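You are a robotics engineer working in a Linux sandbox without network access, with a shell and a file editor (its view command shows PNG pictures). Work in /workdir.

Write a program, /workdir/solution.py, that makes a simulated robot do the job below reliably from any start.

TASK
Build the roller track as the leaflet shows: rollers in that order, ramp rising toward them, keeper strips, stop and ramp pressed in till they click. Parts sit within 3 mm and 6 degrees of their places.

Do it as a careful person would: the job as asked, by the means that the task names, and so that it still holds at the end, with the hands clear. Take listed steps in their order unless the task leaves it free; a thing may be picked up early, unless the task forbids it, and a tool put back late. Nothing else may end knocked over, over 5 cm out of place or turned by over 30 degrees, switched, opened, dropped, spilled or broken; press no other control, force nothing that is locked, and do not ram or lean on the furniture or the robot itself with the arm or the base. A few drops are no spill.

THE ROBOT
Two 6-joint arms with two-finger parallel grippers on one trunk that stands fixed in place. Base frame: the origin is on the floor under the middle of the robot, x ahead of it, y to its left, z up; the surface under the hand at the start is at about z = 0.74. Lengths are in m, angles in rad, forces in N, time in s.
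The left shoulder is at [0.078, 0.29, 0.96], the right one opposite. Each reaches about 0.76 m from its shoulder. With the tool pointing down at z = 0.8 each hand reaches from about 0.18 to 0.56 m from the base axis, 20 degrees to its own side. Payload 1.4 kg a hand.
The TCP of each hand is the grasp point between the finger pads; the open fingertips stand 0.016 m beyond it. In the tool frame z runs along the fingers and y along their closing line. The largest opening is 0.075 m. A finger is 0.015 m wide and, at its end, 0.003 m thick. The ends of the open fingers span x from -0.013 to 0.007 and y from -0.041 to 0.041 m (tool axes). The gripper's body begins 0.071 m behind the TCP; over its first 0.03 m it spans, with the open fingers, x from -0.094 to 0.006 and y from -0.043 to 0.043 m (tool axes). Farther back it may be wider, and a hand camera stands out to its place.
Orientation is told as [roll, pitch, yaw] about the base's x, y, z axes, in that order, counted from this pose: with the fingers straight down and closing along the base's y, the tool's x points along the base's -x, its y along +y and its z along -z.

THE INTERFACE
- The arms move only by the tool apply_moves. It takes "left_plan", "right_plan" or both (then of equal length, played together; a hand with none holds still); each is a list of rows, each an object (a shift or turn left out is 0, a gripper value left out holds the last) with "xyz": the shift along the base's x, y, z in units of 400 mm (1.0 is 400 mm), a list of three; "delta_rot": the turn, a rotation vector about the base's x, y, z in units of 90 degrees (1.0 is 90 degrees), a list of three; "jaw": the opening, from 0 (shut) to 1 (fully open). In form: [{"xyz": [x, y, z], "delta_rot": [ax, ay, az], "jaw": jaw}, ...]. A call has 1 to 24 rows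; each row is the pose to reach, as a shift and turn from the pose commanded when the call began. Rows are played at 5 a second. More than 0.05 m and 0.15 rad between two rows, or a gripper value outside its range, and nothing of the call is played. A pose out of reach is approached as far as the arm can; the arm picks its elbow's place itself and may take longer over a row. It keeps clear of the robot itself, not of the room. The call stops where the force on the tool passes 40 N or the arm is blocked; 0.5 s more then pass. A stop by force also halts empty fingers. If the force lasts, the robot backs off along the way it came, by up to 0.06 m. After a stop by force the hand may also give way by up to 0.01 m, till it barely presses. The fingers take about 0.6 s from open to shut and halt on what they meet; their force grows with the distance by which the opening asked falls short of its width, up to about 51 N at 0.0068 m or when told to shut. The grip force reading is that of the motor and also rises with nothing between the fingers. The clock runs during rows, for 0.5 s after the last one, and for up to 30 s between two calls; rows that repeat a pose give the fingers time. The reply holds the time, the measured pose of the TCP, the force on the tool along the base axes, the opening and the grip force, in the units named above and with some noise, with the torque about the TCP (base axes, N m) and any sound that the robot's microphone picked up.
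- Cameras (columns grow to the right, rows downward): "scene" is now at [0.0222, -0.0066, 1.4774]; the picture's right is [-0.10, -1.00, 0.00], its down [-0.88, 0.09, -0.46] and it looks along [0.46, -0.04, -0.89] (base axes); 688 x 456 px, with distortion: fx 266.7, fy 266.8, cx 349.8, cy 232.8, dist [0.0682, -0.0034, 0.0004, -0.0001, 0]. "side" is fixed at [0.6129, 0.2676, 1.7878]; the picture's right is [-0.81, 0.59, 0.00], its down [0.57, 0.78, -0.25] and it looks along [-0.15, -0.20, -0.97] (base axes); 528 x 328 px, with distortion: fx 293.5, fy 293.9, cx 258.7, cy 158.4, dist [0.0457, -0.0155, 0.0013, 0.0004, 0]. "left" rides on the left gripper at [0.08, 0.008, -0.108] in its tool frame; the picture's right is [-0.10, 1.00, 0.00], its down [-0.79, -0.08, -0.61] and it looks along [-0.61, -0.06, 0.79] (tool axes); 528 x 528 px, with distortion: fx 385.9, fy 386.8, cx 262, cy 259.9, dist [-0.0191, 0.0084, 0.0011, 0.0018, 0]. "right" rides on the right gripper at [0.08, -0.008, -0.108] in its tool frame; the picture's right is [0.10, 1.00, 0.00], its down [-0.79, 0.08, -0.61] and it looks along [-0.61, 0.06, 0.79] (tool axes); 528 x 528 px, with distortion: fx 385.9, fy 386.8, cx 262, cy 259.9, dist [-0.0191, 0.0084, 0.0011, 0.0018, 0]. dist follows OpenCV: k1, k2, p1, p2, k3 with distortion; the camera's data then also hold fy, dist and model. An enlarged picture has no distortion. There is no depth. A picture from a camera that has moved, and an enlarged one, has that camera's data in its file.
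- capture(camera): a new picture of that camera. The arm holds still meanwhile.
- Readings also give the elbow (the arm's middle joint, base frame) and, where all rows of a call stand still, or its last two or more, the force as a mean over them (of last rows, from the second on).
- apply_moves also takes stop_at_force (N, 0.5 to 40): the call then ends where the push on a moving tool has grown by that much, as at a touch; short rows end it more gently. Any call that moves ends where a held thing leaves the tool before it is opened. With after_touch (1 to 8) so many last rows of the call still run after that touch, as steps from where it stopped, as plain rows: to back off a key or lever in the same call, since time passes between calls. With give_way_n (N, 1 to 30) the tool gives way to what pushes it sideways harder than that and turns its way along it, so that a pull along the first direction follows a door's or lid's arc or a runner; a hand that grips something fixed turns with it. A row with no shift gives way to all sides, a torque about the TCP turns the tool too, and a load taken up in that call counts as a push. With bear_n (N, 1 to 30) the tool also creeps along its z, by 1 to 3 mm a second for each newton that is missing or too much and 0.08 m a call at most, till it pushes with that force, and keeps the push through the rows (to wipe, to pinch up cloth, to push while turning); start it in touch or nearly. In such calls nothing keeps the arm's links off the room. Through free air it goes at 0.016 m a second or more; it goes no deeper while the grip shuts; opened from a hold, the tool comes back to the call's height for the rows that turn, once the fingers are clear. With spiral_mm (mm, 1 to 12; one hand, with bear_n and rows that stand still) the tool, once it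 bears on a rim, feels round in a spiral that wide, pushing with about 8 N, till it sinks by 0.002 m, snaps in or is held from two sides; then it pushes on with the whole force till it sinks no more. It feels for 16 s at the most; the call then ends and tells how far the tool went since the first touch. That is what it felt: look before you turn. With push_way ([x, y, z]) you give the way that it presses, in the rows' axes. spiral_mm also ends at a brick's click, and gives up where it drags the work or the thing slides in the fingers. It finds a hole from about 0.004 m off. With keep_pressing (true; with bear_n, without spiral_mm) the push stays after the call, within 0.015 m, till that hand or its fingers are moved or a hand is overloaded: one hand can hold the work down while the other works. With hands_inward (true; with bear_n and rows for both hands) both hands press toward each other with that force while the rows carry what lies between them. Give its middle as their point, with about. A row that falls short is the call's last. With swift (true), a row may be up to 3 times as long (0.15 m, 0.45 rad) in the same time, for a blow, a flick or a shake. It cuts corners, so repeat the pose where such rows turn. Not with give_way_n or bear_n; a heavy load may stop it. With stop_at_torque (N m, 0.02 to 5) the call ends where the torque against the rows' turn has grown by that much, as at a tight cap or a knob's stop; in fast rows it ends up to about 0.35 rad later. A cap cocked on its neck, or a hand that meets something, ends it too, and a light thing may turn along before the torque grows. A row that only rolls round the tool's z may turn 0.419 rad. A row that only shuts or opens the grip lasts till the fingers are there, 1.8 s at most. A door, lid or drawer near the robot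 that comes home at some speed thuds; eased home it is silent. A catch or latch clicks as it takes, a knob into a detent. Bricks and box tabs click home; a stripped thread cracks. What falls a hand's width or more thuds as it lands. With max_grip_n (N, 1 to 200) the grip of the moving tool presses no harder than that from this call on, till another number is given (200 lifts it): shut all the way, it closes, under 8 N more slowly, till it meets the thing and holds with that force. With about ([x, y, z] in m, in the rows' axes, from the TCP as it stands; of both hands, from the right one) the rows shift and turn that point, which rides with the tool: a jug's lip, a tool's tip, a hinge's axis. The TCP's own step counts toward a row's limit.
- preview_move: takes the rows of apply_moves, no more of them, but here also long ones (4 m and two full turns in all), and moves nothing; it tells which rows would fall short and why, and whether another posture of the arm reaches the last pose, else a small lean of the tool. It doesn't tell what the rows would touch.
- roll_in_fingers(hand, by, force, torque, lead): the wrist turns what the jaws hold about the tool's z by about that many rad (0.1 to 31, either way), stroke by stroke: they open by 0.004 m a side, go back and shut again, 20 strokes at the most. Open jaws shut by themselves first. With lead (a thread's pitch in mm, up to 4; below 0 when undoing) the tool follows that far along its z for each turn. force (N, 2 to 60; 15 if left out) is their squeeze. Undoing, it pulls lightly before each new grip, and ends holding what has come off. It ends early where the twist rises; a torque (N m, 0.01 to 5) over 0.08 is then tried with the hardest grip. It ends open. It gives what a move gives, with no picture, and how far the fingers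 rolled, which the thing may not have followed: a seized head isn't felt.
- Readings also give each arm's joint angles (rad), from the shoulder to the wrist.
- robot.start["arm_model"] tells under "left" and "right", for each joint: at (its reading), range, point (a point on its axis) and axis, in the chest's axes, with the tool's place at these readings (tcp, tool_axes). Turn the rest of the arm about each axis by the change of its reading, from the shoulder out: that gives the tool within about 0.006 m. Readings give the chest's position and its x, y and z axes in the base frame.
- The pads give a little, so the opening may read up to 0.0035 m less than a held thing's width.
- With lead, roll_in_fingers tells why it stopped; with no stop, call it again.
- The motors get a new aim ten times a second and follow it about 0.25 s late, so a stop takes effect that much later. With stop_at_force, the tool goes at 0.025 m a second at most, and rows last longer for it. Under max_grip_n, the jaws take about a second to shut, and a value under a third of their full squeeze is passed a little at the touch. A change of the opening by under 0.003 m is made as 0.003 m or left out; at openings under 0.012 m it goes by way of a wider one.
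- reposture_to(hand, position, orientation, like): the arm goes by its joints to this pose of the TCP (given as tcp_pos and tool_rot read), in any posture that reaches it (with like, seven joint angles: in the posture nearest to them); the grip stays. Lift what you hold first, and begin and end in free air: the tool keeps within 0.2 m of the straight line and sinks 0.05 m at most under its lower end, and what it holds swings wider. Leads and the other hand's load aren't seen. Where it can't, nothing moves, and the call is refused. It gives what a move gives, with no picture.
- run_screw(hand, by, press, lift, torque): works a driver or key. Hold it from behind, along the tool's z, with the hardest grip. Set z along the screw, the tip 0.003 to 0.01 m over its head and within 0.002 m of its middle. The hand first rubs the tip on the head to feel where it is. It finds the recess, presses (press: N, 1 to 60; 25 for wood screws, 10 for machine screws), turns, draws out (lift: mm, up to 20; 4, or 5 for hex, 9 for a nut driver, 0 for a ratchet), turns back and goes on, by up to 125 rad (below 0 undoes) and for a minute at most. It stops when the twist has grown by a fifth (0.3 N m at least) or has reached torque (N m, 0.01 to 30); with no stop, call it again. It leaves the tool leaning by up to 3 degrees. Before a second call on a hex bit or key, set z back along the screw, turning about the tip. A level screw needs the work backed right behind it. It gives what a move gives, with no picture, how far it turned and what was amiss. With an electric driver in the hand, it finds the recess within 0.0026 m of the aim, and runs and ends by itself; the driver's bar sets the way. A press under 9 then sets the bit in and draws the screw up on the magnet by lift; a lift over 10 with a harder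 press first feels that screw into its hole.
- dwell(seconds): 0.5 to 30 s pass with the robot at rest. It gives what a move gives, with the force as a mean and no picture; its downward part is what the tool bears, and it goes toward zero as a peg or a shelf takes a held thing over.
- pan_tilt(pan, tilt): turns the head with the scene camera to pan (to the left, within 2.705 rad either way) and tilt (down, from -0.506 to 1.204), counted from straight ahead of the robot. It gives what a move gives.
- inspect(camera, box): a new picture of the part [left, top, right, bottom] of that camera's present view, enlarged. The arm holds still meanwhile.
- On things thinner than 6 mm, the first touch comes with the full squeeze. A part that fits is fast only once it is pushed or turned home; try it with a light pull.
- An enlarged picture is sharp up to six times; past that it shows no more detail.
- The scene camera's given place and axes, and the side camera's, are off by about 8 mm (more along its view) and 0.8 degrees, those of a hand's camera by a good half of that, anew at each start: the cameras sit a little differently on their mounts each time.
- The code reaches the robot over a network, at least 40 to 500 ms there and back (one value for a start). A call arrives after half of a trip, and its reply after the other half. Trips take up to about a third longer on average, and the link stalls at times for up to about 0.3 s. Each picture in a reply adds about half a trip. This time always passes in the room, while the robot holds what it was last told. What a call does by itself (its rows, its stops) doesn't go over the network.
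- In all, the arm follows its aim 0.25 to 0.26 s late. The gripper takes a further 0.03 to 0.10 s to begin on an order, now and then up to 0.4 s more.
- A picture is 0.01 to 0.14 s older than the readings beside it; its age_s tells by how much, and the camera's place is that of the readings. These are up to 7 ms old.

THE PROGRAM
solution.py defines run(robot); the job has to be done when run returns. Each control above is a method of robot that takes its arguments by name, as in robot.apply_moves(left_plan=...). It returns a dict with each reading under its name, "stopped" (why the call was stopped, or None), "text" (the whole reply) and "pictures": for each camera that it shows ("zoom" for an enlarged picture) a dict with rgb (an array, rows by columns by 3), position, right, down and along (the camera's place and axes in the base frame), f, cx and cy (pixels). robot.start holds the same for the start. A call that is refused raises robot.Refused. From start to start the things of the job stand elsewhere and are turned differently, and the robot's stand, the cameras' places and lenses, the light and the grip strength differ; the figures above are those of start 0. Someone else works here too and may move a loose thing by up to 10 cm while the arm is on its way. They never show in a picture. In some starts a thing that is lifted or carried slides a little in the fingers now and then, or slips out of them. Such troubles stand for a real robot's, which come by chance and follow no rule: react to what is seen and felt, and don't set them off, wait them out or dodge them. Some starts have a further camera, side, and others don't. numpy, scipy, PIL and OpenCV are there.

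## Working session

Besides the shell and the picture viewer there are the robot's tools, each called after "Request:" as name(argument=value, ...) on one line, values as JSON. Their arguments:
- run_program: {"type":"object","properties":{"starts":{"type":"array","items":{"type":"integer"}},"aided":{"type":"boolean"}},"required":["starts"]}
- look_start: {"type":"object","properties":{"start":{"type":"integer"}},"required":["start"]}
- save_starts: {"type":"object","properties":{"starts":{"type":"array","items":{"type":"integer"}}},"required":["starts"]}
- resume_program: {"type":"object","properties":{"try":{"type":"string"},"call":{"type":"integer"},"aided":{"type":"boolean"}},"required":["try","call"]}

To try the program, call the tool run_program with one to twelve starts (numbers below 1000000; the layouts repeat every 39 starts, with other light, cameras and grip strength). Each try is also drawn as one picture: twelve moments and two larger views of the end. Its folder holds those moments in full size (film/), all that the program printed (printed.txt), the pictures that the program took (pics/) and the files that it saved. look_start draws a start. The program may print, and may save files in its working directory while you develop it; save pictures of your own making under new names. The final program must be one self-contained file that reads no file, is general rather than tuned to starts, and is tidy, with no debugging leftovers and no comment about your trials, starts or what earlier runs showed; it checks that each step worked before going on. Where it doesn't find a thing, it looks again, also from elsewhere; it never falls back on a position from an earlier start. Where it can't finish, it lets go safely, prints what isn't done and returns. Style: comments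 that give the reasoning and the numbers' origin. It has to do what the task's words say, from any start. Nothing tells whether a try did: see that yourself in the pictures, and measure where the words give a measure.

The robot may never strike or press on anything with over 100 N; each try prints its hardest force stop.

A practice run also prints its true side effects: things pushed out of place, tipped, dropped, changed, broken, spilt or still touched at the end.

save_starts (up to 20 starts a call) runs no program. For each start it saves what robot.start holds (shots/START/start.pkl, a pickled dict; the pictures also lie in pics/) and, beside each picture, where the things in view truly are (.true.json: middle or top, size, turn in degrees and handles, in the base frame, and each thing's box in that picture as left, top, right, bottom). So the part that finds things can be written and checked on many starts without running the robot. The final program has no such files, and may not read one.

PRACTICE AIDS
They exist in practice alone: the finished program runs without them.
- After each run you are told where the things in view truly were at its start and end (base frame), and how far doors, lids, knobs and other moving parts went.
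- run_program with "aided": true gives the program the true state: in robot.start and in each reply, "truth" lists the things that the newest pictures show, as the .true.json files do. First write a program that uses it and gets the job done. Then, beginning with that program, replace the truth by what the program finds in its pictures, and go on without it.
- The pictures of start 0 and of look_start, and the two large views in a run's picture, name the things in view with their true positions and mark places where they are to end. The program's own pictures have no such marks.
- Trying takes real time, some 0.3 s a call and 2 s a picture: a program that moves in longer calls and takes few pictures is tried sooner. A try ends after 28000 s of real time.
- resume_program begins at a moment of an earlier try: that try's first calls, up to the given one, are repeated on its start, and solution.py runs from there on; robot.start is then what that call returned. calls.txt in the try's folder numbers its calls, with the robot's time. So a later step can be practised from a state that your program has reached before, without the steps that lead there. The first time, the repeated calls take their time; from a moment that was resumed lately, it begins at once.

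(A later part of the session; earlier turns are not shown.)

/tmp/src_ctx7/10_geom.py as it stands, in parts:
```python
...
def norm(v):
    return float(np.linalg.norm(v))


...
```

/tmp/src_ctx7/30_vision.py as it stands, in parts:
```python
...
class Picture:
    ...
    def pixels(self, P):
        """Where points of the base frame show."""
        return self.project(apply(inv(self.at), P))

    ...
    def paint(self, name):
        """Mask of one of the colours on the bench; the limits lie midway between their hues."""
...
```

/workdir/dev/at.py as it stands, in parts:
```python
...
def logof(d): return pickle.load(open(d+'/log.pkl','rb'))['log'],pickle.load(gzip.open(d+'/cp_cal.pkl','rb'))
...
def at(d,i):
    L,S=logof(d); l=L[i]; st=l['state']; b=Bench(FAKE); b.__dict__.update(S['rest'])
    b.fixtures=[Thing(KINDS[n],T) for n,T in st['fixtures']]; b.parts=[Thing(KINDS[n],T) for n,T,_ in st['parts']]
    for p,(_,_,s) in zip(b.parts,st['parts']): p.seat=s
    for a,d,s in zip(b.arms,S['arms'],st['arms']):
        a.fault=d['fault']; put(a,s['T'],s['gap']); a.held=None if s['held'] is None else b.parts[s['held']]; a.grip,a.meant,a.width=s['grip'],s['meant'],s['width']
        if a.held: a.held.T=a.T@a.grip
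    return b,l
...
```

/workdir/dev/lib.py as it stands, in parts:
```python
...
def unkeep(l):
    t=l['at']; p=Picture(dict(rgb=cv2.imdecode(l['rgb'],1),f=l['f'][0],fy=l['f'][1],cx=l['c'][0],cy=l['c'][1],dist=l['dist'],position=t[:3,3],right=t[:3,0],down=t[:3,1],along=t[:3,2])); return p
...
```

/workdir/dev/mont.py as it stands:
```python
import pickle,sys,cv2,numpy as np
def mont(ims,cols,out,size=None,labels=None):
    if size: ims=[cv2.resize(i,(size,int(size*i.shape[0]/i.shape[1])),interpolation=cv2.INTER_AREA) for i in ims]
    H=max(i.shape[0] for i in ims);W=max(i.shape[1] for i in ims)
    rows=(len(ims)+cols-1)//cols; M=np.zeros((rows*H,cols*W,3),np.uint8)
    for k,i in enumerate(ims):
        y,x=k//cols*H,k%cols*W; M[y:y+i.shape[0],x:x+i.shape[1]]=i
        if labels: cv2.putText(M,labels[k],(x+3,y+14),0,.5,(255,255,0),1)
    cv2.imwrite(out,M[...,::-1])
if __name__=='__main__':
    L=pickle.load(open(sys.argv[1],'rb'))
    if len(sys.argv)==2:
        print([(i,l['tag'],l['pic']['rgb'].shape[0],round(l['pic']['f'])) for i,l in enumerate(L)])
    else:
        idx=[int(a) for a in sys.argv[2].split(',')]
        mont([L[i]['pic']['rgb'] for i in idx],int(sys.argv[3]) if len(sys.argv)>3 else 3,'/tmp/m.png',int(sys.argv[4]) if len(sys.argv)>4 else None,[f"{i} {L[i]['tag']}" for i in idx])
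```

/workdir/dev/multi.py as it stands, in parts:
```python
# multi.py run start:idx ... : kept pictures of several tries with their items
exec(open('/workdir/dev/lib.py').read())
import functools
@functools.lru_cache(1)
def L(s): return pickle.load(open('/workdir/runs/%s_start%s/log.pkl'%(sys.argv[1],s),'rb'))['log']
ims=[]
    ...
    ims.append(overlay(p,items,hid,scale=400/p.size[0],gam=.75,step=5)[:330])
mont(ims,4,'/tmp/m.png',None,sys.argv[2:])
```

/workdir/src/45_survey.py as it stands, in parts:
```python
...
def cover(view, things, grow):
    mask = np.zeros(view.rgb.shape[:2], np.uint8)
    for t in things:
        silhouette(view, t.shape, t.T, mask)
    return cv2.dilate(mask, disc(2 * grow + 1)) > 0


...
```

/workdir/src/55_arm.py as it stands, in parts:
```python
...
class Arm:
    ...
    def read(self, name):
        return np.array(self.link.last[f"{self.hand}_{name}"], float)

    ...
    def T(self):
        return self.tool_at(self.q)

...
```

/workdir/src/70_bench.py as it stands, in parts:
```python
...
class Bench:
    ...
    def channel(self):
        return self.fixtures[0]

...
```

Request:
run_program(starts=[0,1,3,8], aided=true)

```text
start 0: the program ran to its end; ended at 518 s after 275 calls; force stops 0; side effects: none; picture: runs/036_start0/film.png
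truly, at the start (base frame, m): track channel middle [0.367, 0.03, 0.756], turned -92.0 degrees; plain roller middle [0.306, 0.335, 0.763], turned 0.0 degrees; brake roller middle [0.372, -0.335, 0.763], turned 0.0 degrees; plain roller middle [0.437, 0.335, 0.763], turned 0.0 degrees; plain roller middle [0.504, 0.335, 0.763], turned 0.0 degrees; brake roller middle [0.503, -0.335, 0.763], turned 0.0 degrees; plain roller middle [0.437, -0.335, 0.763], turned 0.0 degrees; plain roller middle [0.305, -0.335, 0.763], turned 0.0 degrees; entry roller middle [0.371, 0.335, 0.763], turned 0.0 degrees; keeper strip middle [0.635, 0.174, 0.745], turned 91.0 degrees; keeper strip middle [0.486, 0.136, 0.763], turned 73.0 degrees; keeper strip middle [0.49, -0.135, 0.763], turned -90.0 degrees; keeper strip middle [0.603, -0.068, 0.745], turned 101.0 degrees; carton stop middle [0.251, -0.124, 0.751], turned -154.0 degrees; entry ramp middle [0.257, 0.185, 0.755], turned -75.0 degrees
truly, at the end (base frame, m): track channel middle [0.367, 0.03, 0.756], turned -92.0 degrees; plain roller middle [0.368, 0.129, 0.761], turned 178.0 degrees; brake roller middle [0.372, -0.335, 0.763], turned 0.0 degrees; plain roller middle [0.369, 0.056, 0.767], turned -3.0 degrees; plain roller middle [0.287, 0.253, 0.758], turned 114.0 degrees; brake roller middle [0.503, -0.335, 0.763], turned 0.0 degrees; plain roller middle [0.361, -0.029, 0.761], turned -2.0 degrees; plain roller middle [0.364, -0.13, 0.761], turned -5.0 degrees; entry roller middle [0.371, 0.335, 0.763], turned 0.0 degrees; keeper strip middle [0.635, 0.174, 0.745], turned 91.0 degrees; keeper strip middle [0.486, 0.136, 0.763], turned 73.0 degrees; keeper strip middle [0.49, -0.135, 0.763], turned -90.0 degrees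; keeper strip middle [0.603, -0.068, 0.745], turned 101.0 degrees; carton stop middle [0.251, -0.124, 0.751], turned -154.0 degrees; entry ramp middle [0.257, 0.185, 0.755], turned -75.0 degrees

start 1: the program ran to its end; ended at 459 s after 276 calls; force stops 0; side effects: none; picture: runs/036_start1/film.png
truly, at the start (base frame, m): track channel middle [0.456, -0.059, 0.756], turned -94.0 degrees; plain roller middle [0.406, 0.285, 0.763], turned 0.0 degrees; brake roller middle [0.472, -0.385, 0.763], turned 0.0 degrees; plain roller middle [0.537, 0.285, 0.763], turned 0.0 degrees; plain roller middle [0.604, 0.285, 0.763], turned 0.0 degrees; brake roller middle [0.603, -0.385, 0.763], turned 0.0 degrees; plain roller middle [0.537, -0.385, 0.763], turned 0.0 degrees; plain roller middle [0.405, -0.385, 0.763], turned 0.0 degrees; entry roller middle [0.471, 0.285, 0.763], turned 0.0 degrees; keeper strip middle [0.591, 0.085, 0.763], turned -90.0 degrees; keeper strip middle [0.689, 0.038, 0.748], turned -119.0 degrees; keeper strip middle [0.578, -0.129, 0.763], turned -85.0 degrees; keeper strip middle [0.649, -0.282, 0.747], turned -163.0 degrees; carton stop middle [0.326, -0.267, 0.751], turned -178.0 degrees; entry ramp middle [0.337, -0.135, 0.755], turned -79.0 degrees
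truly, at the end (base frame, m): track channel middle [0.456, -0.059, 0.756], turned -95.0 degrees; plain roller middle [0.452, -0.053, 0.761], turned 175.0 degrees; brake roller middle [0.472, -0.385, 0.763], turned 0.0 degrees; plain roller middle [0.461, 0.043, 0.761], turned 174.0 degrees; plain roller middle [0.604, 0.285, 0.763], turned 0.0 degrees; brake roller middle [0.444, -0.212, 0.767], turned 50.0 degrees; plain roller middle [0.446, -0.154, 0.761], turned -2.0 degrees; plain roller middle [0.471, -0.07, 0.793], turned 67.0 degrees; entry roller middle [0.471, 0.285, 0.763], turned 0.0 degrees; keeper strip middle [0.591, 0.085, 0.763], turned -90.0 degrees; keeper strip middle [0.689, 0.038, 0.748], turned -119.0 degrees; keeper strip middle [0.578, -0.129, 0.763], turned -85.0 degrees; keeper strip middle [0.649, -0.282, 0.747], turned -163.0 degrees; carton stop middle [0.326, -0.267, 0.751], turned -178.0 degrees; entry ramp middle [0.337, -0.135, 0.755], turned -79.0 degrees

start 3: the program ran to its end; ended at 410 s after 275 calls; force stops 0; side effects: none; picture: runs/036_start3/film.png
truly, at the start (base frame, m): track channel middle [0.456, 0.031, 0.756], turned -95.0 degrees; plain roller middle [0.356, 0.385, 0.763], turned 0.0 degrees; brake roller middle [0.422, -0.285, 0.763], turned 0.0 degrees; plain roller middle [0.487, 0.385, 0.763], turned 0.0 degrees; plain roller middle [0.554, 0.385, 0.763], turned 0.0 degrees; brake roller middle [0.553, -0.285, 0.763], turned 0.0 degrees; plain roller middle [0.487, -0.285, 0.763], turned 0.0 degrees; plain roller middle [0.355, -0.285, 0.763], turned 0.0 degrees; entry roller middle [0.421, 0.385, 0.763], turned 0.0 degrees; keeper strip middle [0.289, 0.083, 0.745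], turned -174.0 degrees; keeper strip middle [0.62, 0.368, 0.745], turned 106.0 degrees; keeper strip middle [0.54, -0.085, 0.763], turned -90.0 degrees; keeper strip middle [0.655, -0.111, 0.745], turned -74.0 degrees; carton stop middle [0.344, 0.026, 0.751], turned -147.0 degrees; entry ramp middle [0.648, 0.13, 0.755], turned -35.0 degrees
truly, at the end (base frame, m): track channel middle [0.456, 0.031, 0.756], turned -95.0 degrees; plain roller middle [0.406, 0.074, 0.764], turned -120.0 degrees; brake roller middle [0.422, -0.285, 0.763], turned 0.0 degrees; plain roller middle [0.453, 0.029, 0.761], turned -6.0 degrees; plain roller middle [0.438, -0.138, 0.761], turned -6.0 degrees; brake roller middle [0.553, -0.285, 0.763], turned 0.0 degrees; plain roller middle [0.515, -0.182, 0.764], turned 135.0 degrees; plain roller middle [0.355, -0.285, 0.763], turned 0.0 degrees; entry roller middle [0.47, 0.178, 0.777], turned -153.0 degrees; keeper strip middle [0.286, 0.084, 0.745], turned -173.0 degrees; keeper strip middle [0.62, 0.368, 0.745], turned 106.0 degrees; keeper strip middle [0.54, -0.085, 0.763], turned -90.0 degrees; keeper strip middle [0.655, -0.111, 0.745], turned -74.0 degrees; carton stop middle [0.344, 0.026, 0.751], turned -147.0 degrees; entry ramp middle [0.648, 0.13, 0.755], turned -35.0 degrees

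start 8: the program ran to its end; ended at 449 s after 278 calls; force stops 0; side effects: none; picture: runs/036_start8/film.png
truly, at the start (base frame, m): track channel middle [0.345, 0.05, 0.756], turned -90.0 degrees; plain roller middle [0.256, 0.385, 0.763], turned 0.0 degrees; brake roller middle [0.322, -0.285, 0.763], turned 0.0 degrees; plain roller middle [0.387, 0.385, 0.763], turned 0.0 degrees; plain roller middle [0.454, 0.385, 0.763], turned 0.0 degrees; brake roller middle [0.453, -0.285, 0.763], turned 0.0 degrees; plain roller middle [0.387, -0.285, 0.763], turned 0.0 degrees; plain roller middle [0.255, -0.285, 0.763], turned 0.0 degrees; entry roller middle [0.321, 0.385, 0.763], turned 0.0 degrees; keeper strip middle [0.428, 0.221, 0.763], turned 107.0 degrees; keeper strip middle [0.489, 0.185, 0.763], turned -90.0 degrees; keeper strip middle [0.208, -0.263, 0.747], turned -93.0 degrees; keeper strip middle [0.565, 0.168, 0.745], turned -93.0 degrees; carton stop middle [0.241, -0.066, 0.751], turned 119.0 degrees; entry ramp middle [0.23, 0.184, 0.755], turned -61.0 degrees; leaflet middle [0.724, 0.284, 0.873], turned -93.0 degrees
truly, at the end (base frame, m): track channel middle [0.345, 0.05, 0.756], turned -90.0 degrees; plain roller middle [0.345, -0.06, 0.767], turned -179.0 degrees; brake roller middle [0.322, -0.285, 0.763], turned 0.0 degrees; plain roller middle [0.344, 0.046, 0.767], turned -81.0 degrees; plain roller middle [0.344, 0.209, 0.761], turned 170.0 degrees; brake roller middle [0.453, -0.285, 0.763], turned 0.0 degrees; plain roller middle [0.347, -0.115, 0.767], turned -27.0 degrees; plain roller middle [0.255, -0.285, 0.763], turned 0.0 degrees; entry roller middle [0.343, 0.114, 0.777], turned -134.0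 degrees; keeper strip middle [0.428, 0.221, 0.763], turned 107.0 degrees; keeper strip middle [0.489, 0.185, 0.763], turned -90.0 degrees; keeper strip middle [0.208, -0.263, 0.747], turned -93.0 degrees; keeper strip middle [0.565, 0.168, 0.745], turned -93.0 degrees; carton stop middle [0.241, -0.066, 0.751], turned 119.0 degrees; entry ramp middle [0.23, 0.184, 0.755], turned -61.0 degrees
```

```bash
cd /workdir; grep -h -E "DROP|TROUBLE|heard" runs/036_*/notes.txt | cut -c1-150; cat > dev/t_drop.py <<'EOF'
exec(open('/workdir/dev/lib.py').read())
ims=[];nm=[]
for s in sys.argv[2:]:
    L=pickle.load(open('/workdir/runs/%s_start%s/log.pkl'%(sys.argv[1],s),'rb'))['log']
    for i,l in enumerate(L):
        if l['tag']=='drop':
            p=unkeep(l); v=unkeep(L[i+1]); T=l['items'][0][1]
            tr=min([t for t in L[i+1]['truth'] if 'roller' in t['name']],key=lambda t:norm(np.subtract(t['centre'],T[:3,3])))
            u=v.pixels(np.array(tr['centre'])).astype(int)
            ims+=[cv2.resize(p.rgb[:400,64:464],(240,240),interpolation=cv2.INTER_AREA),cv2.resize(v.rgb[u[1]-60:u[1]+60,u[0]-60:u[0]+60],(240,240),interpolation=cv2.INTER_CUBIC)]; nm+=['%s:%d'%(s,i),'']
mont(ims,8,'/tmp/m.png',None,nm)
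EOF
python3 dev/t_drop.py 036 0 1 3 8
```

```text
DROP white roller [64. -4. 21.] [([0.361, -0.029, 0.761], -2.0, 148)] [89. -8. 79.]
DROP white roller [-215.  -86.   18.] [([0.287, 0.253, 0.758], 114.0, 0)] [-188.   16.   97.]
DROP white roller [-93.  -2.  21.] [([0.367, 0.128, 0.761], 179.0, 36)] [-66.  -4.  95.]
DROP white roller [165.   2.  21.] [([0.364, -0.13, 0.761], -5.0, 137)] [159.  -4. 100.]
DROP white roller [-21.   2.  27.] [([0.369, 0.056, 0.767], -3.0, 75)] [-16.  -3.  87.]
DROP white roller [-107.   -3.   21.] [([0.468, 0.041, 0.761], 175.0, 170)] [-160.  -10.   79.]
DROP white roller [-108.  -10.   21.] [([0.461, 0.043, 0.761], 174.0, 151)] [-65.  11.  95.]
DROP white roller [ 96. -11.  21.] [([0.445, -0.161, 0.761], -4.0, 116)] [97.  9. 81.]
DROP white roller [ 4.  9. 53.] [([0.472, -0.07, 0.793], 67.0, 57)] [ 6. -1. 78.]
DROP red roller [147.  -8.  27.] [([0.444, -0.212, 0.767], 50.0, 78)] [161.  13.  81.]
DROP white roller [160.   0.  21.] [([0.436, -0.138, 0.761], -6.0, 33)] [99. -6. 93.]
DROP white roller [-8.  0. 21.] [([0.453, 0.029, 0.761], -6.0, 84)] [-9. -1. 93.]
DROP white roller [-48. -51.  24.] [([0.406, 0.074, 0.764], -120.0, 99)] [-92.   8.  98.]
DROP white roller [160.   2.  21.] [([0.438, -0.138, 0.761], -6.0, 37)] [186.   9.  90.]
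DROP blue roller [-158.    2.   37.] [([0.47, 0.178, 0.777], -153.0, 73)] [-181.  -16.   81.]
DROP white roller [-160.   -4.   21.] [([0.344, 0.209, 0.761], 170.0, 138)] [-161.  -19.   85.]
DROP white roller [109.  -2.  27.] [([0.344, -0.06, 0.767], -179.0, 76)] [69.  6. 77.]
DROP white roller [164.   1.  27.] [([0.347, -0.115, 0.767], -27.0, 105)] [185.   4.  88.]
DROP white roller [ 3. -3. 27.] [([0.344, 0.046, 0.767], -81.0, 99)] [ 9.  3. 85.]
DROP blue roller [-65.  -4.  37.] [([0.343, 0.114, 0.777], -134.0, 65)] [-86. -14.  84.]
```

View /tmp/m.png

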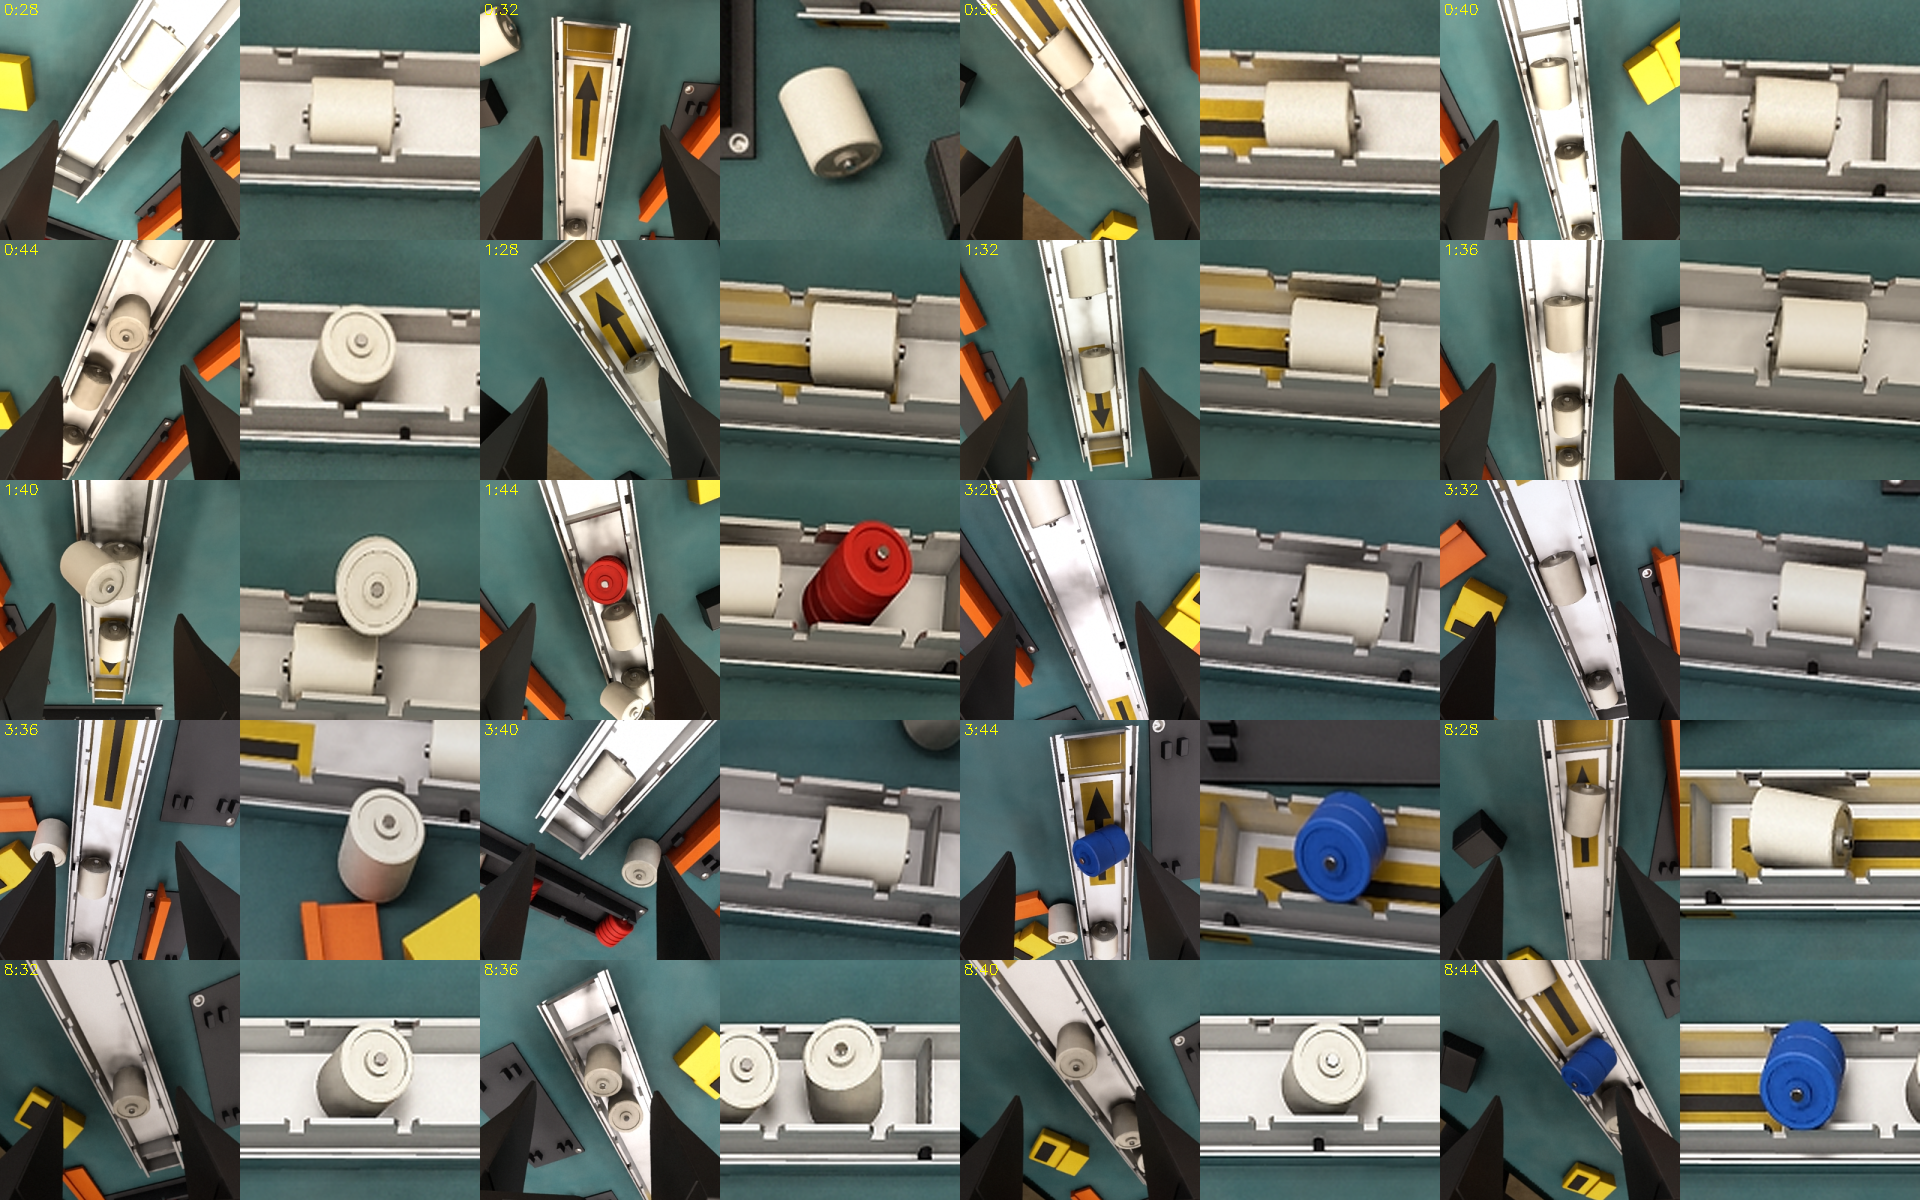

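```bash
cd /workdir && cat > dev/t_cream.py <<'EOF'
exec(open('/workdir/dev/at.py').read())
ims=[];nm=[]
def warm(v,ch):
    rgb=cv2.GaussianBlur(v.rgb,(0,0),1.5).astype(np.float32)+1
    w=np.log(rgb[...,0]*rgb[...,1]/rgb[...,2]**2)/2
    m=cover(v,[ch],0)&v.paint('white')
    return w-np.percentile(w[m],30)
for d,idx in [('036_start0',[45]),('036_start1',[45]),('036_start3',[45]),('036_start8',[45])]+[('035_start%d'%s,None) for s in (4,5,6,7,10,13)]:
    L=logof('runs/'+d)[0]
    for i in idx or [[j for j,l in enumerate(L) if l['tag']=='view'][2]]:
        b,l=at('runs/'+d,i); v=unkeep(l); w=warm(v,b.channel)
        u=v.pixels(b.channel.middle).astype(int); sl=np.s_[u[1]-60:u[1]+60,u[0]-260:u[0]+260]
        c=cv2.applyColorMap(np.clip(w*1000+50,0,255).astype(np.uint8),cv2.COLORMAP_JET)[...,::-1].copy(); c[~v.paint('shaded white')]=0
        ims+=[v.rgb[sl],c[sl]]; nm+=[d,'']
mont(ims,4,'/tmp/m.png',None,nm)
EOF
python3 dev/t_cream.py; sed -n 1,94p src/45_survey.py
```

```text
# ---------------------------------------------------------------- the view from above

VIEW_X, VIEW_Y = (0.10, 0.92), (-0.78, 0.78)  # the bench, as far as it matters to the arms
COARSE = 4  # mm to a pixel in the first search for things


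def top_view(pictures):
    """Joins pictures from one place into one that looks straight down, 1 mm to a pixel."""
    eye = pictures[0].at[:3, 3]
    axes = np.array([[0.0, -1, 0], [-1, 0, 0], [0, 0, -1]])
    f, cx, cy = (eye[2] - TABLE) / MM, (VIEW_Y[1] - eye[1]) / MM, (VIEW_X[1] - eye[0]) / MM
    size = (round(np.ptp(VIEW_Y) / MM), round(np.ptp(VIEW_X) / MM))
    total, weights = 0, 1e-9
    for pic in pictures:
        K = np.array([[pic.f[0], 0, pic.c[0]], [0, pic.f[1], pic.c[1]], [0, 0, 1]])
        H = K @ pic.at[:3, :3].T @ axes @ np.linalg.inv([[f, 0, cx], [0, f, cy], [0, 0, 1]])
        x, y = [np.minimum(np.arange(n), np.arange(n)[::-1]).clip(0, 25) / 25 for n in pic.size]
        rgb, weight = pic.rgb, np.outer(y, x).astype(np.float32)
        if pic.dist is not None:  # the whole view only fills in where no enlarged one lies
            rgb, weight = cv2.undistort(rgb, K, pic.dist), weight * 1e-3
        rgb, weight = [cv2.warpPerspective(a, H, size, flags=cv2.WARP_INVERSE_MAP | how)
                       for a, how in ((rgb, cv2.INTER_CUBIC), (weight, cv2.INTER_LINEAR))]
        total, weights = total + rgb * weight[..., None], weights + weight[..., None]
    return Picture({"rgb": (total / weights + 0.5).astype(np.uint8), "f": f, "cx": cx, "cy": cy, "position": eye,
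                    "right": axes[0], "down": axes[1], "along": axes[2]})


def disc(width):
    return cv2.getStructuringElement(cv2.MORPH_ELLIPSE, (width, width))


def bench_area(view):
    """Mask of the open mat, and the outline of what stands at its far side (the two cards)."""
    mat = cv2.morphologyEx(view.paint("mat").astype(np.uint8), cv2.MORPH_OPEN, disc(9))
    outer = max(cv2.findContours(mat, cv2.RETR_EXTERNAL, cv2.CHAIN_APPROX_SIMPLE)[0], key=cv2.contourArea)
    area = cv2.fillConvexPoly(np.zeros_like(mat), cv2.convexHull(outer), 1)
    paper = cv2.morphologyEx(view.paint("white").astype(np.uint8), cv2.MORPH_OPEN, disc(7))
    cards = []
    for c in cv2.findContours(paper, cv2.RETR_EXTERNAL, cv2.CHAIN_APPROX_SIMPLE)[0]:
        x, y, w, h = cv2.boundingRect(c)
        if y < 10 and w > 100:  # they reach out of the view at the top
            cards.append(cv2.convexHull(c)[:, 0])
            cv2.fillConvexPoly(area, cards[-1], 0)
    return cv2.erode(area, disc(7)), cards


def best_boxes(weight, length, width, count, step):
    """Middles (pixels) and headings of the boxes of that size (mm) with the highest mean weight."""
    small = cv2.resize(weight.astype(np.float32), None, fx=1 / COARSE, fy=1 / COARSE, interpolation=cv2.INTER_AREA)
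    r = int(np.hypot(length, width) / 2 / COARSE) + 1
    down, right = np.mgrid[-r:r + 1, -r:r + 1] * COARSE
    yaws = np.arange(0, np.pi, step)
    scores = []
    for a in yaws:
        along, across = down * np.cos(a) + right * np.sin(a), right * np.cos(a) - down * np.sin(a)
        kernel = np.prod([np.clip((n / 2 - np.abs(d)) / COARSE + 0.5, 0, 1)
                          for n, d in ((length, along), (width, across))], axis=0)
        scores.append(cv2.filter2D(small, -1, (kernel / kernel.sum()).astype(np.float32), borderType=cv2.BORDER_CONSTANT))
    best, which = np.max(scores, axis=0), np.argmax(scores, axis=0)
    found = []
    for _ in range(count):
        row, col = np.unravel_index(best.argmax(), best.shape)
        if best[row, col] > 0.15:
            found.append(((np.array([col, row]) + 0.5) * COARSE - 0.5, yaws[which[row, col]], best[row, col]))
        cv2.circle(best, (int(col), int(row)), int(0.8 * min(length, 60) / COARSE), 0, -1)
    return found


def cover(view, things, grow):
    mask = np.zeros(view.rgb.shape[:2], np.uint8)
    for t in things:
        silhouette(view, t.shape, t.T, mask)
    return cv2.dilate(mask, disc(2 * grow + 1)) > 0


def at_first(kind):
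    """A fixture's shape before the work begins."""
    return FULL_RACK if kind is ROLLER_RACK else kind.shape


def find_fixture(view, kind, weight):
    """A big flat thing (channel, rack or holder) where the weight is highest, with its fit."""
    length, width, height = np.ptp(kind.shape.hull, axis=0)
    fits = []
    for u, yaw, _ in best_boxes(weight, length / MM, width / MM, 2, 2.5 * DEG if kind is TRACK else 5 * DEG):
        p = view.ground(u, TABLE + height / 3)[0]
        for a in (yaw, yaw + np.pi)[:2 if kind is TRACK else 1]:
            T = pose(rot_z(a), [p[0], p[1], TABLE])
            spread = np.diag([0.008, 0.006, 0, 0, 0, 0.03])
            # The camera's place is off by some 10 mm along its view, and by 0.8 degrees.
            spread[:3, 2] = T[:3, :3].T @ unit(p - view.at[:3, 3]) * 0.012
            spread[3, 3] = spread[4, 4] = 0.8 * DEG
            fit = fit_shape(view, at_first(kind), inv(view.at) @ T, spread)
```

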